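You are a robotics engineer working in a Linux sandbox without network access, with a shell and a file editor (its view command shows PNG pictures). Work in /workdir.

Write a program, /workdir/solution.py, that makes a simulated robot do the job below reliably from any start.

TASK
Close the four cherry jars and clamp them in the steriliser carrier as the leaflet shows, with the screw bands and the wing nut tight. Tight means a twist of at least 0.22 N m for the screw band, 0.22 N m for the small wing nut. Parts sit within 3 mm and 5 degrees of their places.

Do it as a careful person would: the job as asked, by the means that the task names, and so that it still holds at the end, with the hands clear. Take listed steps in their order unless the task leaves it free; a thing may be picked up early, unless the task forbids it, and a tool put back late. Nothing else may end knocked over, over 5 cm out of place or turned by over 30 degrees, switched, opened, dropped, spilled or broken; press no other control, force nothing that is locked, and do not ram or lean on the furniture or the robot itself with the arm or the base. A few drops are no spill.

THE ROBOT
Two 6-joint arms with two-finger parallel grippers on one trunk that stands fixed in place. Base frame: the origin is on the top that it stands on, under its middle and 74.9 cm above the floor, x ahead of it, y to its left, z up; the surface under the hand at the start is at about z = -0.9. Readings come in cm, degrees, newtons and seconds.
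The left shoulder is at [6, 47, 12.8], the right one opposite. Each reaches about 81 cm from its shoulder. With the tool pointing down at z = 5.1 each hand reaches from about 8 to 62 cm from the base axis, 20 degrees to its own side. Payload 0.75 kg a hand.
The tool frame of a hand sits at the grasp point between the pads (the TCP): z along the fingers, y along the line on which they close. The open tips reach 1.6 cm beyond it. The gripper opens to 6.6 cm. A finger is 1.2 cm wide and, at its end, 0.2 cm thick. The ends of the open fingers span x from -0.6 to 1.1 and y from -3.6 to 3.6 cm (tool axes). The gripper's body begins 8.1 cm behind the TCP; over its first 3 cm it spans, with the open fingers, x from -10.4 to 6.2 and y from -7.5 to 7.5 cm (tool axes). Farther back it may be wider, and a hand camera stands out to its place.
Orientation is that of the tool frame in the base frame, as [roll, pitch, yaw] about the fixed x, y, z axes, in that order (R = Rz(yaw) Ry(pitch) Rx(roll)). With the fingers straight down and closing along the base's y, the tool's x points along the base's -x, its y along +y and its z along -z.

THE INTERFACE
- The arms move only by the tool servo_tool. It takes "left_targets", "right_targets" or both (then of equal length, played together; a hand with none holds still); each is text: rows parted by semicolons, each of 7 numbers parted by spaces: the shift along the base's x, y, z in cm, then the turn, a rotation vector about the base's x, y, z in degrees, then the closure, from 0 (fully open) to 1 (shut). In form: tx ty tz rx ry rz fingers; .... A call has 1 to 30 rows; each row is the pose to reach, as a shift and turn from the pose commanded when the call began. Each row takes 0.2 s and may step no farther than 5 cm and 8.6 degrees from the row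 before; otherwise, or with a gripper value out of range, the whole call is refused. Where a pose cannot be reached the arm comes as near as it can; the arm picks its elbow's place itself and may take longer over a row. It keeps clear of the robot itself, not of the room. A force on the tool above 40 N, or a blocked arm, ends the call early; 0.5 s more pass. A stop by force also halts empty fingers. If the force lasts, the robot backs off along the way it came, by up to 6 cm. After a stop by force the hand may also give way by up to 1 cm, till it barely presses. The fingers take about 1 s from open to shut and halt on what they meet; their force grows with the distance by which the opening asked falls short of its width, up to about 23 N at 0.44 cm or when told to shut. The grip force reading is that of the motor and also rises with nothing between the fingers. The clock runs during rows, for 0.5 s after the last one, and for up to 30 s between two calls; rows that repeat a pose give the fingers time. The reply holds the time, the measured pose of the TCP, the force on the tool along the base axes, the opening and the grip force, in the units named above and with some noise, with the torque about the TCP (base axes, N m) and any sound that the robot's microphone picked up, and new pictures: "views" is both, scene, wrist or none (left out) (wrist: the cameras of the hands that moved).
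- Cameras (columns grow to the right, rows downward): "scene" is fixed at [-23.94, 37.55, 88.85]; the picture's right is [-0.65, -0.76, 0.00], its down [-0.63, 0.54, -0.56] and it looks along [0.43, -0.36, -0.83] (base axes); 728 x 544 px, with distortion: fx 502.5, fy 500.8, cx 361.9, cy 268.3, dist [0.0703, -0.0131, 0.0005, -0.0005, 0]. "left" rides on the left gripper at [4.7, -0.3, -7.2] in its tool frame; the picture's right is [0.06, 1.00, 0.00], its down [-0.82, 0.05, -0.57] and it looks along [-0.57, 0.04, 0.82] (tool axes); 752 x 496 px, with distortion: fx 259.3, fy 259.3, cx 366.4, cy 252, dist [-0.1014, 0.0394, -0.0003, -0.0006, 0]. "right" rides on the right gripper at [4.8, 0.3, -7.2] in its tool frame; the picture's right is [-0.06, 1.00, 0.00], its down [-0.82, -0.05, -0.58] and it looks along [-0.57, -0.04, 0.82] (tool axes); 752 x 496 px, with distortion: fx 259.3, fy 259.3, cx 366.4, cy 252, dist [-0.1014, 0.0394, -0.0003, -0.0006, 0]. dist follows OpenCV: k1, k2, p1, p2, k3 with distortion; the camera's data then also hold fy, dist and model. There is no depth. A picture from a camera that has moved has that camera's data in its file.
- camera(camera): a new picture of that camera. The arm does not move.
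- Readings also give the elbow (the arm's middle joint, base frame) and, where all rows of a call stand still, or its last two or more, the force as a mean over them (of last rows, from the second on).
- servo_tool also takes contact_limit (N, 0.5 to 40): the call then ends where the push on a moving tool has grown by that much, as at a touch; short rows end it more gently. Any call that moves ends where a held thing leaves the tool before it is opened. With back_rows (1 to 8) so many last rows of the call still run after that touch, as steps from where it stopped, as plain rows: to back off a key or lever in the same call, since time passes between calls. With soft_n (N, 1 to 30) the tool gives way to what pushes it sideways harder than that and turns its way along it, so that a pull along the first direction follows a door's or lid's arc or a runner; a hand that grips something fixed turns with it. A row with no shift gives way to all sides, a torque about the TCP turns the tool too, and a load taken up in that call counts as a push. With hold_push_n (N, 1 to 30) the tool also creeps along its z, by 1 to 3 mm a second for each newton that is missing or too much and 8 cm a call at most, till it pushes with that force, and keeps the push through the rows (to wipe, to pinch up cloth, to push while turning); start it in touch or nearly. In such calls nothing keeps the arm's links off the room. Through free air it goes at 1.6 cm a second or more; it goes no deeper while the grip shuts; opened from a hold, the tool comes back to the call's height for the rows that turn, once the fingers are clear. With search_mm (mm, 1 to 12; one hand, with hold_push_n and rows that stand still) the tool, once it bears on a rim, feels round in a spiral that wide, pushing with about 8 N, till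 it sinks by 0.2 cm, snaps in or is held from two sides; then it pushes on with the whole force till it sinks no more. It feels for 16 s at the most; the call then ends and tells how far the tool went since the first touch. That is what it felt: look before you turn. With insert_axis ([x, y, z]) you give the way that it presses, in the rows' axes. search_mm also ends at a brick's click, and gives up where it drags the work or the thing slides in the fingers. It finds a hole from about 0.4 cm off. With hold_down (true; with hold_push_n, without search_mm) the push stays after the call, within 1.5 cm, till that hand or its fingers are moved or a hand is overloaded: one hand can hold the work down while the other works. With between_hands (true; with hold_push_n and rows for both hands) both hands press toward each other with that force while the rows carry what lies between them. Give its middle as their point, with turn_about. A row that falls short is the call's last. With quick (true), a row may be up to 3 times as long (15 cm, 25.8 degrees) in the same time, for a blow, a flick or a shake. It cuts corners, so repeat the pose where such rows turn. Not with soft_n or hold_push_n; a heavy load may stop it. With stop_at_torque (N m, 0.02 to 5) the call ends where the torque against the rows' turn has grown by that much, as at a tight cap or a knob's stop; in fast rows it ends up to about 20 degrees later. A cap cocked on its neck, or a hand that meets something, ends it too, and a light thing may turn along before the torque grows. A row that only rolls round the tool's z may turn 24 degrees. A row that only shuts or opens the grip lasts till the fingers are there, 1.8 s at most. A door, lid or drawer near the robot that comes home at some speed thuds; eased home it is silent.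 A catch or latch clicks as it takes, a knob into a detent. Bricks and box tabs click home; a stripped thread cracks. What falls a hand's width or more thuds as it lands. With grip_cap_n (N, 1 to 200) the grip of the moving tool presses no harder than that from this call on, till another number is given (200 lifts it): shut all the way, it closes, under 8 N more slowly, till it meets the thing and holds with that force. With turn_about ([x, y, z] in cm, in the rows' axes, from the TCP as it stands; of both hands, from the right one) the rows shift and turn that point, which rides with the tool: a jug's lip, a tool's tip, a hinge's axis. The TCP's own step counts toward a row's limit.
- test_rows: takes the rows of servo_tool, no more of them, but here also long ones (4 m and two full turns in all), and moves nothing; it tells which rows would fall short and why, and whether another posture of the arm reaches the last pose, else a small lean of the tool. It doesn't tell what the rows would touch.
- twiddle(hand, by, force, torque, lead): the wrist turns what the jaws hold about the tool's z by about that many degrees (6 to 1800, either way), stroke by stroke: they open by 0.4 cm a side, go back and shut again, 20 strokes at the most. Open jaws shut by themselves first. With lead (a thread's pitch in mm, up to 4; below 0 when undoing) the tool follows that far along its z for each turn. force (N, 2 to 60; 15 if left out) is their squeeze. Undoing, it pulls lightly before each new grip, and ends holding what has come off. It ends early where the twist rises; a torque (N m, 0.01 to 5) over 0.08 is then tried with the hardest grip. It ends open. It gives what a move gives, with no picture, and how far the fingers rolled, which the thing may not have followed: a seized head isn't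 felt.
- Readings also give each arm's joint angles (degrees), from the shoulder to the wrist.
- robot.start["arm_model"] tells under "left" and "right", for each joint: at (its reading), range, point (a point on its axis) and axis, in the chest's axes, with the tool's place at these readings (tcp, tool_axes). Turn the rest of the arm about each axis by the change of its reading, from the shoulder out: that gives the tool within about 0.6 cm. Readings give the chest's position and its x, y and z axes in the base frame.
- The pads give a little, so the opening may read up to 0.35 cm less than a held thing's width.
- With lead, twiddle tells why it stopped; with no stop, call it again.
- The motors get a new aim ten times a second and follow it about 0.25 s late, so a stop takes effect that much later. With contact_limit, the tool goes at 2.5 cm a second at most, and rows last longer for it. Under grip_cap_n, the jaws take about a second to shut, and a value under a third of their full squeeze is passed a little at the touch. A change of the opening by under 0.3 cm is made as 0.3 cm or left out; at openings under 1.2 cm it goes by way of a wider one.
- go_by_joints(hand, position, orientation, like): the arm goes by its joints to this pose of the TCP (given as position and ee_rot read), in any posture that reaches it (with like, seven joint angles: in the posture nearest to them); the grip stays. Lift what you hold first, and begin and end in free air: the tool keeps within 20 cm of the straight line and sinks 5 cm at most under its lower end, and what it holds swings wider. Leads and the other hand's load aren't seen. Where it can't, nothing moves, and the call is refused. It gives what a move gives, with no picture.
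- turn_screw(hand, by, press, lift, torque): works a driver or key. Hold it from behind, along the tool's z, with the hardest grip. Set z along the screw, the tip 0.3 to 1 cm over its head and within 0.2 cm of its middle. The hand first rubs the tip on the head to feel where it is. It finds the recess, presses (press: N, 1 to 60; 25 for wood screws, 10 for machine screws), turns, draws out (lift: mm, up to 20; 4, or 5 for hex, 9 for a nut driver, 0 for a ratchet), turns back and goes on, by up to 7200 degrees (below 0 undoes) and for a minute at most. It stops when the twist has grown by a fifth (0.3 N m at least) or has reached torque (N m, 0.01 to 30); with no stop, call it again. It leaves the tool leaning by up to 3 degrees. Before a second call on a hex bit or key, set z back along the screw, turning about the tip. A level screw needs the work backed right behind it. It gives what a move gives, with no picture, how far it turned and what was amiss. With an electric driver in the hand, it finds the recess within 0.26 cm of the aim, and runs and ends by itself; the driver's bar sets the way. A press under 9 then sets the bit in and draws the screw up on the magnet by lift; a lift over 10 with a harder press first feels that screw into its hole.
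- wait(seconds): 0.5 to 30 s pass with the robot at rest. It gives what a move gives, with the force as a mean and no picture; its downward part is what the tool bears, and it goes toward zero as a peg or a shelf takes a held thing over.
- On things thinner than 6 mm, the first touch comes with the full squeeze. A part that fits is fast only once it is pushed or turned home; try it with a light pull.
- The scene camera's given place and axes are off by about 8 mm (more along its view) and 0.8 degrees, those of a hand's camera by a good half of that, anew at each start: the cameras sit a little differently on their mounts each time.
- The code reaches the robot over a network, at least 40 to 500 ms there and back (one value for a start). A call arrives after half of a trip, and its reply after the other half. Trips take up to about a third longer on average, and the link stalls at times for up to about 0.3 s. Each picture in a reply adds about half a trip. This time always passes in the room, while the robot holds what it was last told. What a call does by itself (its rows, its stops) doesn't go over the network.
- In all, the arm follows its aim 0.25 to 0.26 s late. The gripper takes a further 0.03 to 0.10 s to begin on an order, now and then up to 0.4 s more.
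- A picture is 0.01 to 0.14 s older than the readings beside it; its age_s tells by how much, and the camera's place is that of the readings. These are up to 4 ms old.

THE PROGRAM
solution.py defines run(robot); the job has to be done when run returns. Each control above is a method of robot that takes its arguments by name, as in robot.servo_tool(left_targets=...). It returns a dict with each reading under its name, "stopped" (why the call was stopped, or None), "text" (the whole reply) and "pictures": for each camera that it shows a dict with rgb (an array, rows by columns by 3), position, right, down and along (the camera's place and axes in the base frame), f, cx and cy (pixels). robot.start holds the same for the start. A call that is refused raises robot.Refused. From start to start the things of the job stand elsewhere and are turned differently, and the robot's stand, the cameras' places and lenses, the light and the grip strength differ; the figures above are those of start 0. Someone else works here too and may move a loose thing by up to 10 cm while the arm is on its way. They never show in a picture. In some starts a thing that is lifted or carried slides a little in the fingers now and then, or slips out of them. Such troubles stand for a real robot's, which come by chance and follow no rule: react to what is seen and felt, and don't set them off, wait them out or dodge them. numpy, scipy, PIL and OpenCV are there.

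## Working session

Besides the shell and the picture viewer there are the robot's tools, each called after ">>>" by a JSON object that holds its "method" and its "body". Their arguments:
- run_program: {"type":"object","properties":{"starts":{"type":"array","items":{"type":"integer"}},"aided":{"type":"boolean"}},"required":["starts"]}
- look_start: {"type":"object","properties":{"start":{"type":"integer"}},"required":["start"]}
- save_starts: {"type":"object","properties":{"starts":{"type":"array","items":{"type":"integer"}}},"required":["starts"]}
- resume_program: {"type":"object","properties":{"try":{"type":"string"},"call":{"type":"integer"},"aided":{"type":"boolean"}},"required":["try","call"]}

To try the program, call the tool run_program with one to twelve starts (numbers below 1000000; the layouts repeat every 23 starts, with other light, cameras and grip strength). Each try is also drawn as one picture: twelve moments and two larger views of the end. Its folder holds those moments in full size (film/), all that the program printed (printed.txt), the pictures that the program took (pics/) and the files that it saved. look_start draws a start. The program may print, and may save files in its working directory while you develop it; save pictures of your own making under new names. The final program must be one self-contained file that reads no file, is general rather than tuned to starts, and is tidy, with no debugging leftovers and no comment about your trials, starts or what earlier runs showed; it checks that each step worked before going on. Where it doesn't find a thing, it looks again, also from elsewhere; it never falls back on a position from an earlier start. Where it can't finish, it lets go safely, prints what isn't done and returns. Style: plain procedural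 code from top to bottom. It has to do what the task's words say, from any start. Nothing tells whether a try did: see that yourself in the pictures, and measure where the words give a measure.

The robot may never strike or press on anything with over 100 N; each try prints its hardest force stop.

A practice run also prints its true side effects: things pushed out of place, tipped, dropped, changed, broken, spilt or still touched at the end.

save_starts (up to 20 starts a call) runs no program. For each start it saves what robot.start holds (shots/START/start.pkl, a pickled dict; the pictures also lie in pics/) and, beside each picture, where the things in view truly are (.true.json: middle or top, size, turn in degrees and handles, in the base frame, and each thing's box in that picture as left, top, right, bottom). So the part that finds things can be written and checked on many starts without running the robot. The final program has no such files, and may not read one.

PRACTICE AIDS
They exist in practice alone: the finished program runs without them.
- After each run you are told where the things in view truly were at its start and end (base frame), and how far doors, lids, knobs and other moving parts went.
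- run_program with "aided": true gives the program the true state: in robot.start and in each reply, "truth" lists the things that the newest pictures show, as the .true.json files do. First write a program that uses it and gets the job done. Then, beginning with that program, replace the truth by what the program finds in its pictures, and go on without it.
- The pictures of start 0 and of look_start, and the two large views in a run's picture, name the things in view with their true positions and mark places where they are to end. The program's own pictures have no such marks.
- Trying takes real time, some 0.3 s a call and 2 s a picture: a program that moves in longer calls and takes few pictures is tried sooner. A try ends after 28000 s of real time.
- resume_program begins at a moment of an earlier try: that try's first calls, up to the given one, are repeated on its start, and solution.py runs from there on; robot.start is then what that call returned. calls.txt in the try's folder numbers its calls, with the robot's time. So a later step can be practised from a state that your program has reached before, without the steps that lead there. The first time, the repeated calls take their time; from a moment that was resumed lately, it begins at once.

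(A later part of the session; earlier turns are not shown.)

```bash
cd /workdir; cat src/p4_task.py
```

```text
# ---------------------------------------------------------------- looking round

# Where the left hand looks from (x, y, z, heading) and at (x, y); the right hand mirrors it.
LOOKOUTS = [(20, 6, 30, -70, 21, 0), (10, 22, 30, -70, 8, 18), (25, 22, 30, -50, 26, 20),
            (36, 12, 28, -40, 46, 4), (42, 30, 30, -30, 48, 28), (28, 42, 30, -60, 28, 42)]
# Views of the carrier: distance toward the shoulder, sideways and up, and the hand's roll.
CARRIER_VIEWS = [(3, 0, 18, 0), (7, -6, 18, -70), (4, 0, 17, -140), (18, 10, 16, -10), (6, 7, 22, 70), (10, 0, 20, 140)]
TABLE_CORNERS = (-12, -55), (84, 60)
LEAST_SCORE = {"jar": 0.3, "stopper": 0.55, "band": 0.5, "cross": 0.45, "nut": 0.3, "leaflet": 0.3}


def scan(cell, arm):
    """Pictures of an arm's side of the table; each round turns the hand another way."""
    make_room(cell, arm)
    side, views = SIDE[arm["hand"]], []
    for x, y, z, heading, at_x, at_y in LOOKOUTS:
        heading += (0, 60, -40)[cell["rounds"] % 3]
        travel(cell, arm, tool_pose((x, y * side, z), heading * side, np.array([at_x - x, (at_y - y) * side, -z])))
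        views.append(look(arm))
    return views


def circle_carrier(cell, arm, centre):
    side, views = SIDE[arm["hand"]], []
    outward = bearing(centre - SHOULDER[arm["hand"]])
    for back, aside, up, roll in CARRIER_VIEWS:
        for farther in range(20):
            offset = direction(outward) * -(back + farther) + direction(outward + 90) * aside * side + Z * up
            goal = tool_pose(centre + offset, outward + roll * side, -offset)
            if reachable(arm, goal):
                travel(cell, arm, goal)
                views.append(dict(look(arm), aimed=True))
                break
    return views


def list_parts(cell, views):
    """Note the loose parts that the views show, clear of the robot, the carrier and the leaflet."""
    cell["loose"] = []
    for kind in ("leaflet", "stopper", "cross", "jar", "band", "nut"):
        posts = posts_of(cell)
        wanted = len(SEATS.get(kind, [None])) - sum(part["kind"] == kind for part in cell["placed"])
        found = [{"kind": kind, "pose": pose} for score, pose in spot(kind, views, *TABLE_CORNERS, cell["table"])
                 if score > LEAST_SCORE[kind] and (norm(posts[:, :2] - pose[:2, 3], axis=1) - posts[:, 2]).min() > 0.5
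                 and sum(name == kind and norm(place - pose[:3, 3]) < 3 for name, place in cell["mistaken"]) < 2]
        cell["loose"] += found[:wanted]
    cell["rounds"] += 1


def survey(cell):
    """Look over the whole table anew."""
    views = [view for arm in cell["arms"] for view in scan(cell, arm)]
    if not cell["placed"]:
        for _, pose in spot("carrier", views, *TABLE_CORNERS, cell["table"])[:1]:
            cell["carrier"] = pose
    list_parts(cell, views)


def get_bearings(cell):
    """Find the carrier, calibrate both arms on it and find the parts."""
    for _ in range(3):
        views, carrier = [], None
        for arm in cell["arms"]:
            seen = scan(cell, arm)
            note_wood(arm, seen)
            found = [entry for view in seen for entry in spot("carrier", [view], (0, -40), (60, 40), cell["table"])[:1]]
            if found:
                carrier = max(found, key=lambda entry: entry[0])[1]
                views += seen + circle_carrier(cell, arm, carrier[:3, 3])
        carrier = None if carrier is None else calibrate(cell["arms"], views, carrier)
        if carrier is not None:
            cell.update(carrier=carrier, table=carrier[2, 3])
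            list_parts(cell, views)
            return
        cell["rounds"] += 1
    raise RuntimeError("the carrier was not found")


def find_assembly(cell, view, others=()):
    """The carrier's pose as this view shows it, or None."""
    pose, share, _ = fit(view, assembly(cell), [0.3, 0.3, 0.05, 0.1, 0.1, 2], others)
    if share < 0.4:
        return None
    cell["carrier"] = frame((*pose[:2, 3], cell["table"]), Z * bearing(pose[:, 0]))
    return pose


# ---------------------------------------------------------------- planning grips

# Where the parts end, in the carrier's frame; a band and the nut on the start of their thread.
SEATS = {"jar": [frame((x, y, 0.8)) for x, y in WELLS], "stopper": [frame((x, y, 7.4)) for x, y in WELLS],
         "band": [frame((x, y, 7.6)) for x, y in WELLS], "cross": [frame(Z * 9.3, Z * 45)], "nut": [frame(Z * 12.2)]}
# How each is held: the height and width of the pinch and its place along the tool's x, the turns of the
# hand to the part and the turn after which the grip repeats; how far the part can slide in the fingers,
# how deep it goes into its seat, and how much of that may be left when it is let go.
GRIPS = {
    "jar": {"height": 4.9, "widths": [5.5], "forward": 0.25, "twists": [0], "period": 15,
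            "slide": 2.7, "depth": 1.6, "left": 0.35},
    "stopper": {"height": 1.1, "widths": [4.8], "forward": 0.25, "twists": [0], "period": 15,
                "slide": 1.5, "depth": 0.6, "left": 0.25},
    "band": {"height": 1.15, "widths": [5.65], "forward": 0.25, "twists": [0], "period": 15,
             "slide": 1.5, "depth": 1.0, "left": 0.3},
    "cross": {"height": 1.35, "widths": [2.3], "forward": 0.25, "twists": [45, 20, 70], "period": 90,
              "slide": 1.5, "depth": 3.2, "left": 0.6},
    "nut": {"height": 1.15, "widths": [1.6, 5.3], "forward": 0.15, "twists": [-22, 22, 0, 90], "period": 180,
            "slide": 1.5, "depth": 0.3, "left": 0.3},
}
LEANS = (0, 8, -8, 16, 24, -16, 32, -24, 40)
HOVER = 3.2
AWKWARD = 1.0
MEETING_POINT = (25, 0, 46)


def grip_of(kind, lean, twist, forward):
    """The tool's pose in the frame of the part that it holds."""
    height = GRIPS[kind]["height"] + 0.004 * abs(lean) * (kind == "stopper")
    return frame(Z * height, Z * twist) @ frame(rotation=Y * (180 - lean)) @ frame((-forward, 0, -1.0))


def best_turn(arm, pose, grip, period, rise, posts, roll=0):
    """Of the part's like turns, the one with the most room for the hand, as (merit, pose)."""
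    best = (-np.inf, pose)
    for yaw in range(0, 360, period):
        turned = moved(pose, turn=Z * yaw)
        tool = turned @ grip
        if reachable(arm, moved(tool, Z * rise)) and reachable(arm, tool):
            room, joints = clearance(tool, posts), joints_for(arm, tool)
            merit = min(room, 1.5) - 0.002 * abs(joints[5] - roll) - 0.003 * max(42 - joints[2], 0) ** 2
            if room > 0.3 and merit > best[0]:
                best = (merit, turned)
    return best


def plan_route(cell, part, pose, target, seated=True):
    """The best way for one hand to take a part from a pose to a target; its merit is -inf if there is none."""
    kind, spec = part["kind"], GRIPS[part["kind"]]
    screwed_at_once = seated and kind == "nut"
    rest = dict(cell, loose=[other for other in cell["loose"] if other is not part])
    around_part, around_target = posts_of(rest, pose[:3, 3]), posts_of(rest, target[:3, 3])
    best = {"merit": -np.inf}
    for lean in [0] if screwed_at_once else LEANS:
        for rank, twist in enumerate(spec["twists"]):
            for arm in cell["arms"]:
                way = (kind, arm["hand"], lean, twist)
                cost = 0.04 * abs(lean) + 0.2 * rank
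                cost += 0.5 * sum(old == way and norm(place - pose[:3, 3]) < 2 for old, place in cell["tried"])
                if best["merit"] >= 3 - cost:
                    continue
                grip = grip_of(kind, lean, twist, spec["forward"])
                taking, start = best_turn(arm, pose, grip, spec["period"], HOVER, around_part)
                giving, end = best_turn(arm, target, grip, 90 if seated and kind == "cross" else 15,
                                        spec["depth"] + 1, around_target, -90 * screwed_at_once)
                if taking + giving - cost > best["merit"]:
                    best = {"merit": taking + giving - cost, "way": way, "arm": arm, "part": part, "grip": grip,
                            "from": start, "to": end}
    return best


def free_places(cell, part):
    """Places on the table where there is room for the part."""
    posts = posts_of(dict(cell, loose=[other for other in cell["loose"] if other is not part]))
    size = max(np.hypot(x, y) + radius for x, y, _, radius, _, _ in SHAPES[part["kind"]]["solids"])
    places = [np.array([x, y, cell["table"]]) for x in range(10, 50, 2) for y in range(-30, 31, 2)]
    return [place for place in places if (norm(posts[:, :2] - place[:2], axis=1) - posts[:, 2]).min() > size + 1.5]


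def plan_relay(cell, part, target, merit):
    """A route to the free place from which the part goes on best, and with over that merit, or None."""
    places = sorted(free_places(cell, part), key=lambda place: max(norm(place - shoulder) for shoulder in SHOULDER.values()))
    best = None
    for place in places[:60]:
        route = plan_route(cell, part, part["pose"], frame(place), seated=False)
        if route["merit"] > -np.inf and (onward := plan_route(cell, part, route["to"], target)["merit"]) > merit:
            best, merit = route, onward
        if merit > 2:
            break
    return best


def plan_righting(cell, kind, pose):
    """A route that stands a tilted part on a free place, or None. A round one is pinched on its level diameter."""
    spec, slant = GRIPS[kind], tilt(pose)
    if kind not in ("cross", "nut"):
        pose = frame(pose[:3, 3], Z * bearing(pose[:, 2])) @ frame(rotation=Y * slant)
    part, best = {"kind": kind, "pose": pose}, {"merit": -np.inf}
    table_top = (0, 0, 1e3, cell["table"] + (0.5 if kind == "jar" else -0.5))
    posts = np.vstack([posts_of(cell, pose[:3, 3]), table_top])
    for arm in cell["arms"]:
        places = sorted(free_places(cell, part), key=lambda place: abs(norm(place - SHOULDER[arm["hand"]]) - 36))
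        for side, extra in ((-1, 0), (1, 0), (-1, -10), (1, -10), (-1, 10), (1, 10), (-1, 20)):
            lean = side * (min(slant, 45) + extra)
            grip = grip_of(kind, lean, spec["twists"][0] + 180 * (side < 0), spec["forward"])
            taking, start = best_turn(arm, pose, grip, 360, HOVER, posts)
            for place in places[:12] if taking > -np.inf else []:
                giving, end = best_turn(arm, frame(place), grip, 15, HOVER, posts)
                merit = taking + giving - 0.02 * abs(extra)
                if merit > best["merit"]:
                    best = {"merit": merit, "way": (kind, arm["hand"], lean), "arm": arm, "part": part, "grip": grip,
                            "from": start, "to": end}
    return best if "arm" in best else None


# ---------------------------------------------------------------- picking and placing

def grasp(arm, kind):
    """Shut the fingers on a part; open them again if their width isn't the part's."""
    shut(arm)
    if all(abs(reading(arm, "grip_width") - width) > 0.45 for width in GRIPS[kind]["widths"]):
        let_go(arm)
    return holds(arm)


def holds(arm):
    return arm["closure"] == 1 and reading(arm, "grip_width") > 0.25


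def rise(arm, height):
    here = tool_of(arm)
    move_freely(arm, upright_path(arm, here, here[2, 3], here[2, 3] + height)[1:], pace=1.5)


def close_in(arm, kind, pose, grip, view, others):
    """Bring the open fingers round a part that the view shows, and shut them on it."""
    for height in (HOVER, 0, None):
        pose, share, _ = fit(view, [{"kind": kind, "pose": pose}], [0.5, 0.5, 0.1, 0.1, 0.1, 6], others, search=20)
        if share < 0.33:
            return False
        goal = moved(pose @ grip, Z * (height or 0))
        if height:
            move_freely(arm, upright_path(arm, goal, max(tool_of(arm)[2, 3], goal[2, 3]), goal[2, 3]), pace=3)
        elif norm(goal[:2, 3] - tool_of(arm)[:2, 3]) > 0.2:
            settle(arm, moved(goal, Z * (tool_of(arm)[2, 3] - goal[2, 3])), upright=0.5)
        if not height and not settle(arm, goal, sideways=0.12):
            return False
        if height is not None:
            view = look(arm)
    return grasp(arm, kind)


def lookout_over(cell, arm, tool):
    """A pose well above a grip, and back along the fingers where there is room, so that the part shows."""
    poses = [moved(tool, 13 * tool[:3, 2] / tool[2, 2] * (share, share, 1)) for share in (1, 0.5, 0)]
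    return next((pose for pose in poses if reachable(arm, pose) and clearance(pose, posts_of(cell)) > 0.8), poses[-1])


def recognise(cell, view, kind, pose):
    """The pose of the part that a close view shows near the noted one, or None. A jar may lie on its side."""
    place = np.r_[apply(pose, 2.9 * Z)[:2], cell["table"]]
    if kind != "jar":
        found = [seen for score, seen in spot(kind, [view], place - 14, place + 14, cell["table"])
                 if score > LEAST_SCORE[kind] and norm(seen[:3, 3] - place) < 3]
        return nearest_turn(found[0], pose, GRIPS[kind]["period"]) if found else None
    as_noted = [moved(pose, (x, y, 0)) for x in (-1.4, 0, 1.4) for y in (-1.4, 0, 1.4)]
    on_its_side = [frame(place, Z * yaw) @ frame((-2.9, 0, 2.8), Y * 90) for yaw in range(0, 360, 15)]
    for guesses in (as_noted, on_its_side):
        seen, share = best_fit(view, kind, guesses, [0.7, 0.7, 0.1, 0.1, 0.1, 10], cell["loose"], search=18)
        if share > 0.57:
            return seen
    return None


def pick(cell, route):
    """Take a loose part off the table. Returns whether the hand holds it as the route has it."""
    arm, part, pose = route["arm"], route["part"], route["from"]
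    kind, place = part["kind"], pose[:3, 3]
    cell["loose"] = [other for other in cell["loose"] if other is not part]
    cell["tried"].append((route["way"], place))
    make_room(cell, arm)
    if not travel(cell, arm, lookout_over(cell, arm, pose @ route["grip"])):
        return False
    view = look(arm)
    seen = recognise(cell, view, kind, pose)
    if seen is None:
        cell["mistaken"].append((kind, place))
        return False
    if tilt(seen) > tilt(pose) + 45:
        if righting := plan_righting(cell, kind, seen):
            relay(cell, righting)
        return False
    if close_in(arm, kind, seen, route["grip"], view, cell["loose"]):
        rise(arm, 2)
        if kind not in ("stopper", "band") or not upside_down(look(arm), kind, tool_of(arm) @ inv(route["grip"])):
            return True
        turn_over(cell, route)
    set_down(cell, arm, kind, route["grip"], pose)
    return False


def in_hand(arm, kind, grip, view):
    """The held part as the view shows it, also where it has slid or swung in the fingers, or None."""
    tool = tool_of(arm)
    guesses = [moved(tool @ inv(grip), -Z * slide) for slide in np.arange(0, GRIPS[kind]["slide"], 0.4)]
    guesses += [tool @ frame(Z, Y * swing) @ frame(-Z) @ inv(grip) for swing in (-30, -18, -8, 8, 18, 30)]
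    pose, share = best_fit(view, kind, guesses, [0.2, 0.1, 0.2, 0.5, 1.5, 3], favour=0.13, search=20, axes=tool[:3, :3])
    return {"kind": kind, "pose": pose} if share > 0.4 and holds(arm) else None


def miss_of(arm, goal, foot):
< truncated lines 301-336 >
...e @ grip, Z * (GRIPS[kind]["slide"] + 0.5)), grip[2, 3])
    arrived = holds(arm)
    if arrived:
        if kind == "jar" and (held := in_hand(arm, kind, grip, look(arm))):
            grip = inv(held["pose"]) @ tool_of(arm)
        settle(arm, moved(pose @ grip, Z * 0.6), sideways=0.3, upright=0.3)
        lower(arm, pose @ grip, inv(grip)[:3, 3])
        cell["loose"].append({"kind": kind, "pose": pose})
    let_go(arm)
    return arrived


def relay(cell, route):
    """Take a part to another place on the table. Returns whether it stands there."""
    return pick(cell, route) and set_down(cell, route["arm"], route["part"]["kind"], route["grip"], route["to"])


def take_over(cell, arm, kind, pose, grip):
    """Reach from the side for a part that the other hand holds out, and shut the fingers on it."""
    travel(cell, arm, pose @ frame(Z * 9) @ grip)
    for distance in (5, 2.5, 0, None):
        pose, share, _ = fit(look(arm), [{"kind": kind, "pose": pose}], [0.7, 0.7, 0.7, 1, 1, 1], search=30)
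        if share < 0.4 or not settle(arm, pose @ frame(Z * (distance or 0)) @ grip, sideways=0.3, upright=0.2):
            return False
    return grasp(arm, kind)


def turn_over(cell, route):
    """Pass a part that lay upside down to the other hand, which stands it on the table upright."""
    giver, kind, posts = route["arm"], route["part"]["kind"], posts_of(cell)
    taker = next(arm for arm in cell["arms"] if arm is not giver)
    grip = grip_of(kind, 0, 90, GRIPS[kind]["forward"])
    _, pose = best_turn(giver, frame(MEETING_POINT, -X * 90 * SIDE[giver["hand"]]), route["grip"], 15, 0, posts)
    if not (travel(cell, giver, pose @ route["grip"], route["grip"][2, 3]) and holds(giver)):
        return
    pose = turned_over(kind, tool_of(giver) @ inv(route["grip"]))
    free, holder = (giver, taker) if take_over(cell, taker, kind, pose, grip) else (taker, giver)
    let_go(free)
    move_freely(free, [joints_for(free, tool_of(free) @ frame(-Z * back)) for back in (2, 4, 6, 8)])
    park(cell, free)
    park(cell, holder)
    grip = grip if holder is taker else route["grip"]
    places = sorted(free_places(cell, route["part"]), key=lambda place: abs(norm(place - SHOULDER[holder["hand"]]) - 36))
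    _, pose = max((best_turn(holder, frame(place), grip, 15, HOVER, posts) for place in places[:20]), key=lambda pair: pair[0])
    set_down(cell, holder, kind, grip, pose)


def look_at_held(cell, arm, kind, grip):
    """The poses of the held part and of the carrier as a new picture shows them, or None."""
    view = look(arm)
    held = in_hand(arm, kind, grip, view)
    carrier = find_assembly(cell, view, [held]) if held else None
    return None if carrier is None or tilt(held["pose"]) > 15 else (held["pose"], carrier)


def insert(cell, arm, kind, grip, seat):
    """Put the held part, which hovers over its seat, into it. Returns whether it is felt and seen to be in."""
    depth, dabs = GRIPS[kind]["depth"], np.arange(24)
    spiral = direction(137.5 * dabs) * 0.035 * np.sqrt(np.maximum(dabs - 2, 0))[:, None]
    for offsets in np.split(spiral, 8):
        if not (seen := look_at_held(cell, arm, kind, grip)):
            return False
        pose, carrier = seen
        grip, target = inv(pose) @ tool_of(arm), carrier @ seat
        goal, foot = (target if kind == "cross" else nearest_turn(target, pose, 1)) @ grip, inv(grip)[:3, 3]
        # A stopper hangs a little short of home, as the fingertips meet the jar's rim first.
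        hang = max(depth - apply(grip, FINGER[:2])[:, 2].min(), 0) * (kind == "stopper")
        # The nut sinks so little that the rod's top has to be felt first.
        if kind == "nut":
            offsets = np.vstack([0.5 * X, offsets])
        if dab(arm, goal, foot, depth, hang, offsets) and holds(arm):
            gap = lower(arm, moved(goal, Z * hang), foot)
            # The cross may catch on the step below the rod's thread.
            if kind == "cross" and 1 < gap < 2 and dab(arm, goal, foot, gap, 0, spiral[:12]):
                gap = lower(arm, goal, foot)
            if gap < GRIPS[kind]["left"] and (seen := look_at_held(cell, arm, kind, grip)):
                if sits_on(kind, inv(seen[1]) @ seen[0], seat):
                    return True
            rise(arm, depth + 1.2 - miss_of(arm, goal, foot)[2])
    return False


def inspect(cell, arm, kind, seat, least_share=0.4):
    """Where the part on that seat is, in the carrier's frame, or None."""
    for attempt in range(3):
        if attempt:
            rise(arm, 2)
        view = look(arm)
        carrier = find_assembly(cell, view, [{"kind": kind, "pose": cell["carrier"] @ seat}])
        if carrier is not None:
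            pose, share = fit_seated(view, kind, carrier @ seat, assembly(cell))
            if share > least_share and has_its_colour(view, kind, pose):
                return nearest_turn(inv(carrier) @ pose, seat, 180)
    return None


def sits_on(kind, seen, seat):
    miss = difference(seen, seat)
    return norm(miss[:2]) < 0.45 and abs(miss[2]) < 0.5 and norm(miss[3:5]) < 5 and (kind != "cross" or abs(miss[5]) < 3.5)


# ---------------------------------------------------------------- screwing

# The turn of one stroke, the height of the part's foot when home, the push (N) while it runs down
# and at most while it is tightened, and the twist (N m) to aim for.
THREADS = {"band": {"stroke": 110, "home": 7.0, "push": (7, 22), "twist": 0.34},
           "nut": {"stroke": 180, "home": 11.5, "push": (4, 7), "twist": 0.4}}
SNUG, TIGHT = 0.1, 0.26


def plan_strokes(cell, kind, pose):
    """The arm and the part's turn with which a stroke has the most room."""
    grip, posts, best = grip_of(kind, 0, GRIPS[kind]["twists"][0], 0), posts_of(cell, pose[:3, 3]), (-np.inf, None, None)
    sweep = np.linspace(0, 110, 8)
    for arm in cell["arms"]:
        for yaw in range(0, 360, 5 if kind == "band" else 180):
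            start = pose @ frame(rotation=Z * yaw)
            roll = joints_for(arm, start @ grip)[5]
            if reachable(arm, moved(start @ grip, Z * 0.5)) and roll + sweep[-1] < HIGHEST[5]:
                room = min(clearance(start @ frame(-0.5 * Z, -Z * turn) @ grip, posts) for turn in sweep)
                merit = min(room, 1.5) - 0.001 * abs(roll + sweep[4]) - 0.02 * norm(tool_of(arm)[:3, 3] - pose[:3, 3])
                merit -= 0.1 * max(42 - joints_for(arm, start @ grip)[2], 0)
                if merit > best[0]:
                    best = (merit, arm, start)
    return best[1], best[2], grip


def turn_by(arm, angle):
    """Roll the tool on clockwise. Returns the torque that it meets then, its own friction included."""
    head_for(arm, arm["aim"] + min(angle, HIGHEST[5] - arm["aim"][5]) * ROLL)
    return reading(arm, "wrist_torque")[2]


def run_down(arm, thread, steps, friction):
    """Turn by a stroke with a light push, in so many steps. Returns whether the part came snug."""
    head_for(arm, pressing(arm, thread["push"][0]))
    for _ in range(steps):
        if turn_by(arm, thread["stroke"] / steps) > friction + SNUG:
            if np.mean([turn_by(arm, 2) for _ in range(3)]) > friction + SNUG:
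                return True
    return False


def tighten(arm, thread, friction):
    """Twist on by small steps, bearing down ever harder so that what is below can't turn along.

    Returns the highest twist that three steps in a row have shown.
    """
    twists, best, height = [0, 0], 0, tool_of(arm)[2, 3]
    for step, aim in enumerate(np.linspace(*(pressing(arm, push) for push in thread["push"]), 20)):
        head_for(arm, aim + 2.5 * step * ROLL)
        twists.append(reading(arm, "wrist_torque")[2] - friction)
        best = max(best, np.mean(twists[-3:]))
        if best > thread["twist"] or tool_of(arm)[2, 3] < height - 0.4 or (step > 8 and best < SNUG) or arm["halted"]:
            break
    return best


def screw_home(cell, kind, seat):
    """Run a band or the nut down its thread by strokes and tighten it. Returns False if it comes off."""
    thread, frictions, twists, snug = THREADS[kind], [0.07], [], False
    arm, pose, grip = plan_strokes(cell, kind, cell["carrier"] @ level(seat))
    if arm is None:
        raise RuntimeError(f"no hand can turn the {kind}")
    make_room(cell, arm)
    over = moved(pose @ grip, Z * HOVER)
    if norm(tool_of(arm)[:3, 3] - over[:3, 3]) > 3:
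        travel(cell, arm, over)
    move_freely(arm, [within_reach(arm, over)])
    settle(arm, true_tool(arm, within_reach(arm, moved(pose @ grip, Z * 1.7))), Z * 1.6, upright=0.3)
    seat = inv(cell["carrier"]) @ pose
    for _ in range(30):
        settle(arm, cell["carrier"] @ seat @ grip, sideways=0.2, upright=0.3)
        seen = inspect(cell, arm, kind, seat)
        if seen is None or not sits_on(kind, seen, seat):
            return False
        seat = level(seen)
        settle(arm, cell["carrier"] @ seat @ grip @ frame(-X * (0.25 if snug else 0.1)), sideways=0.07)
        if not grasp(arm, kind):
            continue
        start, gap = arm["joints"][5], seat[2, 3] - thread["home"]
        if snug:
            twists.append(tighten(arm, thread, np.median(frictions)))
            snug = twists[-1] > SNUG
        else:
            snug = run_down(arm, thread, 7 if gap < 0.3 else 1, np.median(frictions))
        turned = arm["joints"][5] - start
        seat = seat @ frame(rotation=-Z * turned)
        let_go(arm)
        settle(arm, cell["carrier"] @ seat @ grip, sideways=0.15, upright=0.3)
        if twists and gap < 0.35 and max(twists) > max(thread["twist"] - 0.02 * (len(twists) - 1), TIGHT):
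            print(f"A {kind} is tight at {max(twists):.2f} N m.")
            return True
        back = turned if kind == "band" else 180 * round((arm["joints"][5] + 70) / 180)
        if back:
            seat = seat @ frame(rotation=Z * back)
            move_freely(arm, [arm["joints"] - back * ROLL])
            frictions.append(-reading(arm, "wrist_torque")[2])
    raise RuntimeError(f"the {kind} does not come tight")


# ---------------------------------------------------------------- the job

def empty_seats(cell, kind):
    taken = [part["seat"][:2, 3] for part in cell["placed"] if part["kind"] == kind]
    return [seat for seat in SEATS[kind] if all(norm(seat[:2, 3] - place) > 2 for place in taken)]


def choose_route(cell, kind, seats):
    """The part and seat to join next, so that the rest stay as easy as may be."""
    parts = [part for part in cell["loose"] if part["kind"] == kind]
    routes = [[plan_route(cell, part, part["pose"], cell["carrier"] @ seat) for seat in seats] for part in parts]
    merits = np.maximum([[route["merit"] for route in row] for row in routes], -10)
    row, column = max(zip(*linear_sum_assignment(-merits)), key=lambda pair: merits[pair])
    return parts[row], column, routes[row][column]


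def fasten(cell, kind, seat, seen):
    """Screw a seated part home if it has a thread, and note it as placed. Returns whether that worked."""
    if kind in THREADS:
        if not screw_home(cell, kind, seen):
            return False
        seat = moved(seat, Z * (THREADS[kind]["home"] - seat[2, 3]))
    cell["placed"].append({"kind": kind, "seat": seat})
    return True


def install(cell, route):
    """Carry the held part to its seat, put it in and fasten it. Returns whether that worked."""
    arm, grip, kind = route["arm"], route["grip"], route["part"]["kind"]
    seat, above = inv(cell["carrier"]) @ route["to"], GRIPS[kind]["depth"] + GRIPS[kind]["slide"]
    if not (travel(cell, arm, moved(route["to"] @ grip, Z * above), grip[2, 3]) and insert(cell, arm, kind, grip, seat)):
        set_down(cell, arm, kind, grip, route["from"])
        return False
    if kind == "nut":
        start = arm["joints"][5]
        turn_by(arm, THREADS[kind]["stroke"])
        seat = seat @ frame(rotation=Z * (start - arm["joints"][5]))
    let_go(arm)
    rise(arm, HOVER)
    seen = inspect(cell, arm, kind, seat)
    return seen is not None and sits_on(kind, seen, seat) and fasten(cell, kind, seat, seen)


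def take_off(cell, kind, pose):
    """Take a part that lies askew on its seat back to the table."""
    if route := plan_righting(cell, kind, pose):
        arm, grip = route["arm"], route["grip"]
        make_room(cell, arm)
        travel(cell, arm, moved(route["from"] @ grip, Z * (HOVER + 1)))
        if close_in(arm, kind, route["from"], grip, look(arm), assembly(cell)):
            set_down(cell, arm, kind, grip, route["to"])


def search_seats(cell, kind):
    """Look whether a missing part lies on a seat: fasten it there, or take it off if it is askew."""
    for seat in empty_seats(cell, kind):
        route = plan_route(cell, {"kind": kind}, cell["carrier"] @ seat, cell["carrier"] @ seat)
        if route["merit"] == -np.inf:
            continue
        arm, seat = route["arm"], inv(cell["carrier"]) @ route["to"]
        make_room(cell, arm)
        travel(cell, arm, moved(route["to"] @ route["grip"], Z * (HOVER + GRIPS[kind]["depth"])))
        seen = inspect(cell, arm, kind, seat, least_share=0.67)
        if seen is not None and sits_on(kind, seen, seat):
            fasten(cell, kind, seat, seen)
        elif seen is not None:
            take_off(cell, kind, cell["carrier"] @ seen)


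def fit_all(cell, kind):
    """Put every part of one kind in its place."""
    setbacks = 0
    while seats := empty_seats(cell, kind):
        if setbacks > 6:
            raise RuntimeError(f"a {kind} could not be put in its place")
        if any(part["kind"] == kind for part in cell["loose"]):
            part, index, route = choose_route(cell, kind, seats)
            target = cell["carrier"] @ seats[index]
            if route["merit"] < AWKWARD and (detour := plan_relay(cell, part, target, route["merit"] + 0.7)):
                if relay(cell, detour):
                    setbacks += 0.5
                    continue
            elif route["merit"] > -np.inf and pick(cell, route) and install(cell, route):
                setbacks = 0
                continue
        setbacks += 1
        print(f"A {kind} is missing or would not go in; looking over the table again.")
        survey(cell)
        if setbacks > 1 or sum(part["kind"] == kind for part in cell["loose"]) < len(seats):
            search_seats(cell, kind)


def run(robot):
    cell = {"arms": [new_arm(robot, hand) for hand in ("right", "left")], "table": -0.5,
            "loose": [], "placed": [], "mistaken": [], "tried": [], "rounds": 0}
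    try:
        get_bearings(cell)
        for kind in SEATS:
            fit_all(cell, kind)
        print("Done: the jars are closed and clamped.")
    except (RuntimeError, robot.Refused) as error:
        missing = [f"{len(empty_seats(cell, kind))} x {kind}" for kind in SEATS if empty_seats(cell, kind)]
        print(f"Not done, as {error}. Still to be fitted:", ", ".join(missing))
    for arm in cell["arms"]:
        let_go(arm)
        park(cell, arm)
```

```bash
cd /workdir; sed -n 298,340p src/p4_task.py; cat src/p3_motion.py
```

```text
def miss_of(arm, goal, foot):
    return apply(tool_of(arm), foot) - apply(goal, foot)


def dab(arm, goal, foot, depth, hang, offsets):
    """Dab the held part on its seat, at each of the offsets in turn. Returns whether it went in."""
    settle(arm, moved(goal, Z * (depth + 0.9)), foot, upright=0.3)
    bias, rim = miss_of(arm, goal, foot), depth - 0.1
    above, below = tool_of(arm), moved(tool_of(arm), Z * (depth - 0.65 - bias[2]))
    for offset, following in zip(offsets, np.roll(offsets, -1, 0)):
        move(arm, [joints_for(arm, below) + wrist_nudge(arm, foot, offset - bias)], pace=0.3)
        miss = miss_of(arm, goal, foot)
        if miss[2] < rim - max(0.2 - hang / 2, 0.08) or arm["halted"]:
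            return not arm["halted"]
        bias, rim = bias + 0.6 * (miss - offset), max(rim, min(miss[2], depth + 0.25))
        move(arm, [joints_for(arm, above) + wrist_nudge(arm, foot, following - bias)], pace=1)
    return False


def lower(arm, goal, foot):
    """Lower the held part in short steps and press it home. Returns how far above the goal it stays."""
    gap = miss_of(arm, goal, foot)[2]
    while not arm["halted"]:
        if gap > 0.15:
            move(arm, [joints_for(arm, moved(tool_of(arm), -Z * min(gap + 0.1, 0.9)))], pace=0.3)
        if gap - miss_of(arm, goal, foot)[2] < 0.15:
            play(arm, np.linspace(arm["aim"], pressing(arm, 8), 4))
        before, gap = gap, miss_of(arm, goal, foot)[2]
        if before - gap < 0.1 or gap < -0.3:
            break
    return gap


def set_down(cell, arm, kind, grip, pose):
    """Stand the part on the table if the hand still holds it, and let go. Returns whether it stands there."""
    if holds(arm):
        travel(cell, arm, moved(pose @ grip, Z * (GRIPS[kind]["slide"] + 0.5)), grip[2, 3])
    arrived = holds(arm)
    if arrived:
        if kind == "jar" and (held := in_hand(arm, kind, grip, look(arm))):
            grip = inv(held["pose"]) @ tool_of(arm)


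# ---------------------------------------------------------------- moving an arm

SAG = np.array([0, 0.7, 0.6, 0, 0.1, 0])                # how far each joint rests beyond its command
SLACK = np.array([0.2, 0.5, 0.42, 0.1, 0.13, 0.25])     # how far friction lets each joint trail
STIFFNESS = np.array([43, 265, 227, 78, 37, 10.4])      # N m per radian
LOWEST = np.array([-170, -80, 18, -100, 8, -170])
HIGHEST = np.array([170, 78, 153, 100, 123, 170])
ROLL = np.eye(6)[5]


def new_arm(robot, hand):
    joints = inverse(hand, read_tool(robot.start, hand))
    arm = {"robot": robot, "hand": hand, "reply": robot.start, "given mount": read_mount(robot.start, hand),
           "joints": joints, "aim": joints, "command": joints - SAG, "closure": 0.0, "slack": SLACK, "way": np.zeros(6)}
    set_errors(arm, np.zeros(18))
    return arm


def reading(arm, name):
    return arm["reply"][arm["hand"] + "_" + name]


def tool_of(arm):
    return true_tool(arm, arm["joints"])


def rows_text(rows):
    return "; ".join(" ".join(f"{value:.4f}" for value in row) for row in rows)


def play(arm, aims, **options):
    """Send the joints through these aims, one to a row, and note whether something halted them."""
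    hand, sag = arm["hand"], arm["aim"] - arm["command"]
    for first in range(0, len(aims), 30):
        batch, origin = aims[first:first + 30], forward(hand, arm["command"])
        rows = [[*difference(forward(hand, aim - sag), origin), arm["closure"]] for aim in batch]
        reply = arm["robot"].servo_tool(**{hand + "_targets": rows_text(rows)}, **options)
        arm["way"] = arm["way"] * (batch[-1] == arm["aim"])
        arm.update(reply=reply, joints=inverse(hand, read_tool(reply, hand)), aim=batch[-1], command=batch[-1] - sag)
        arm["halted"] = bool(reply["stopped"]) or any("out of reach" in key for key in reply)
        if arm["halted"]:
            print(f"The {hand} arm halted:", reply["stopped"] or "its goal is out of reach")
            arm.update(aim=arm["joints"], command=arm["joints"] - SAG)
            return


def head_for(arm, aim):
    """Take the joints' aim straight to another, in as few rows as may be."""
    play(arm, np.linspace(arm["aim"], aim, int(abs(aim - arm["aim"]) @ (2, 2, 1, 1, 1, 1) / 8) + 2)[1:])


def look(arm):
    play(arm, [arm["aim"]], views="wrist")
    return make_view(arm, arm["reply"])


def relax(arm):
    head_for(arm, arm["joints"] + np.clip(arm["aim"] - arm["joints"], -SLACK / 2, SLACK / 2))


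def shut(arm):
    arm["closure"] = 1
    relax(arm)
    play(arm, [arm["aim"]] * 2)


def let_go(arm):
    relax(arm)
    arm["closure"] = 0
    play(arm, [arm["aim"]] * 2)


def move(arm, goals, pace=4.5):
    """Go through joint goals at pace cm a row, leading each joint by what friction takes off."""
    aims, here = [arm["aim"]], arm["joints"]
    for goal in goals:
        way = np.clip((goal - here) / 0.05, -1, 1)
        count = int(abs(goal - here).max() / 0.5) + 1
        aims += list(np.linspace(here, goal, count + 1) + arm["slack"] * way)
        here = goal
    poses = [forward(arm["hand"], aim - arm["aim"] + arm["command"]) for aim in aims]
    rows, last = [], poses[0]
    for aim, pose, following in zip(aims[1:], poses[1:], poses[2:]):
        step = difference(following, last)
        if norm(step[:3]) > pace or norm(step[3:]) > 8.2:
            rows.append(aim)
            last = pose
    play(arm, rows + [aims[-1]] * 2)
    arm["way"] = way


def move_freely(arm, goals, pace=4.5):
    """Move through free air, and learn the joints' friction and sag from where they come to rest."""
    before, last_way = ([arm["joints"]] + goals)[-2], arm["way"]
    move(arm, goals, pace)
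    if arm["halted"]:
        return
    way = arm["way"]
    overshoot = np.clip((arm["joints"] - goals[-1]) * way, -1, 1) * (way * last_way < -0.9) * (len(goals) == 1)
    slack = arm["slack"] = np.clip(arm["slack"] - 0.12 * overshoot, 0.4 * SLACK, 1.8 * SLACK)
    lag = np.clip(arm["aim"] - arm["joints"], -slack, slack)
    went = (arm["joints"] - before) * way > 0.3
    arm["aim"] = arm["joints"] + np.where(went, 0.3 * lag + 0.7 * slack * way, lag)


def wrist_nudge(arm, point, shift):
    """The change of the wrist's joints alone that shifts a point of the tool sideways."""
    tool = tool_of(arm)
    wrist = tool @ frame(-HAND * Z)
    turn = np.degrees(np.cross(Z, shift)) / (apply(tool, point)[2] - wrist[2, 3])
    return joints_for(arm, moved(wrist, turn=turn) @ frame(HAND * Z)) - arm["joints"]


def settle(arm, goal, point=ZERO, sideways=0.1, upright=0.15):
    """Bring a point of the tool to where the goal pose puts it. Returns whether it got near."""
    for attempt in range(9):
        miss = apply(goal, point) - apply(tool_of(arm), point)
        askew = norm(difference(goal, tool_of(arm))[3:]) > 1.0
        if askew or norm(miss[:2]) > 0.3 or abs(miss[2]) > upright * (1 + attempt / 8):
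            move_freely(arm, [joints_for(arm, goal)], pace=1.5)
        elif norm(miss[:2]) > sideways * (1 + attempt / 8):
            move_freely(arm, [arm["joints"] + wrist_nudge(arm, point, miss)])
        else:
            return True
        if arm["halted"]:
            return False
    return norm(apply(goal, point) - apply(tool_of(arm), point)) < 0.4


def pressing(arm, force):
    """The aim with which the tool, where it stands, bears down with that force."""
    heights = [forward(arm["hand"], arm["joints"] + step)[2, 3] for step in np.vstack([np.zeros(6), 0.01 * np.eye(6)])]
    give = np.degrees(-force * (np.array(heights[1:]) - heights[0]) / np.radians(0.01) / 100 / STIFFNESS)
    return arm["joints"] + give + arm["slack"] * np.sign(give) * (abs(give) > 0.02 * force)


def elbow_sticks_out(arm, joints):
    """Whether the elbow stands so far out beside the robot that it could meet a wall."""
    swing, shoulder = np.radians(joints[:2])
    return SIDE[arm["hand"]] * UPPER_ARM * np.sin(shoulder) * np.sin(swing) > 8.3


def reachable(arm, pose):
    """Whether a pose is within the joints' ranges, and clear of the arm's base, the mast and any wall beside."""
    joints, shoulder = joints_for(arm, pose), SHOULDER[arm["hand"]]
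    body = apply(pose, [(x, y, -9) for x in (-4.3, 0, 3.6) for y in (-7.5, -3.7, 0, 3.7, 7.5)]) - shoulder
    links = np.linspace(shoulder, apply(pose, -HAND * Z)) - MAST
    return bool(np.all(joints > LOWEST) and np.all(joints < HIGHEST) and not elbow_sticks_out(arm, joints)
                and norm(body[:, :2], axis=1).min() > 11 and norm(links[:, :2], axis=1).min() > 5
                and abs(links[-1, 1]) < 56 and abs(apply(pose, HAND_POINTS)[:, 1]).max() < 61)


def within_reach(arm, pose):
    """The joints for a pose, with the hand leant or shifted outward as far as the arm's reach and elbow demand."""
    outward = direction(bearing(pose[:3, 3] - SHOULDER[arm["hand"]]))
    for _ in range(60):
        joints = joints_for(arm, pose)
        stretched, cramped = joints[2] < LOWEST[2], joints[1] < 0 and elbow_sticks_out(arm, joints)
        if not (stretched or cramped):
            break
        pose = moved(pose, 0.25 * outward * cramped, np.cross(outward, Z) * stretched)
    return np.clip(joints, LOWEST, HIGHEST)


# ---------------------------------------------------------------- keeping clear

# The robot's mast and arm bases as posts: x, y, radius, height over the table.
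ROBOT_POSTS = [(0, 0, 5.8, 4), (0, 0, 4.5, 13), (*MAST[:2], 3.5, 100), (6, 47, 8, 20), (6, -47, 8, 20)]


def hand_points():
    """Points on the open hand: fingers, camera and body."""
    points = []
    for share in np.linspace(0, 1, 9):
        z, back, front, thick = np.array([1.6, -0.3, 0.8, 0.25]) + share * np.array([-5.0, -1.2, 1.1, 2.0])
        points += [(x, side * y, z) for x in np.linspace(back, front, 4) for y in (2.7, 3.3 + thick) for side in (-1, 1)]
    points += [(x, side * y, -3.7) for x in np.linspace(-1.8, 2.2, 5) for y in np.linspace(3, 7.6, 6) for side in (-1, 1)]
    points += [(x, y, -6.0) for x in (3, 4, 5, 6, 7) for y in (-2.2, -1.1, 0, 1.1, 2.2)]
    points += [(x, y, -8.1) for x in np.linspace(-5, 6.2, 7) for y in np.linspace(-7.5, 7.5, 9)]
    points += [(x, y, -8.1) for x in (-10.4, -8.5, -6.7) for y in np.linspace(-4, 4, 5)]
    return np.array(points)


HAND_POINTS = hand_points()


def assembly(cell):
    """The carrier and what has been put into it."""
    return [{"kind": "carrier", "pose": cell["carrier"]}] + [
        {"kind": part["kind"], "pose": cell["carrier"] @ part["seat"]} for part in cell["placed"]]


def posts_of(cell, apart_from=None):
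    """Everything that stands on the table as upright posts, but for those on one upright axis."""
    posts = [(x, y, radius, top + cell["table"]) for x, y, radius, top in ROBOT_POSTS]
    for part in cell["loose"] + (assembly(cell) if "carrier" in cell else []):
        for x, y, _, radius, _, top in SHAPES[part["kind"]]["solids"]:
            x, y, top = apply(part["pose"], (x, y, top))
            if apart_from is None or norm(apart_from[:2] - (x, y)) > 1:
                posts.append((x, y, radius, top))
    return np.array(posts)


def clearance(tool, posts):
    points = apply(tool, HAND_POINTS)[:, None]
    beside, above = norm(points[..., :2] - posts[:, :2], axis=2) - posts[:, 2], points[..., 2] - posts[:, 3]
    return np.maximum(beside, above).min()


def upright_path(arm, pose, start, end):
    return [within_reach(arm, moved(pose, Z * (height - pose[2, 3])))
            for height in np.linspace(start, end, int(abs(end - start) / 2) + 2)]


def travel(cell, arm, goal, hanging=1.6):
    """Rise, cross over with what hangs under the tool clear of the rod, and come down on the goal."""
    height, here = cell["table"] + 14.8 + hanging, tool_of(arm)
    up = upright_path(arm, here, here[2, 3], max(height, here[2, 3]))
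    down = upright_path(arm, goal, max(height, goal[2, 3]), goal[2, 3])
    posts, shares, crossings = posts_of(cell), np.linspace(0, 1, 13)[1:-1], []
    for rolled in (shares, np.clip(2 * shares - 1, 0, 1), np.clip(2 * shares, 0, 1), np.clip(3 * shares - 1, 0, 1)):
        poses = [true_tool(arm, up[-1] + (down[0] - up[-1]) * ([share] * 5 + [roll])) for share, roll in zip(shares, rolled)]
        crossings.append([moved(pose, Z * max(height - pose[2, 3], 0)) for pose in poses])
    crossing = max(crossings, key=lambda poses: min(2, *(clearance(pose, posts) for pose in poses)))
    move_freely(arm, up[1:] + [within_reach(arm, pose) for pose in crossing] + down)
    return norm(difference(tool_of(arm), true_tool(arm, down[-1]))[:3]) < 2.5


def park(cell, arm):
    side = SIDE[arm["hand"]]
    goal = tool_pose((28, 42 * side, 28), -50 * side)
    if norm(tool_of(arm)[:3, 3] - goal[:3, 3]) > 5:
        travel(cell, arm, goal)


def make_room(cell, arm):
    for other in cell["arms"]:
        if other is not arm:
            park(cell, other)
```

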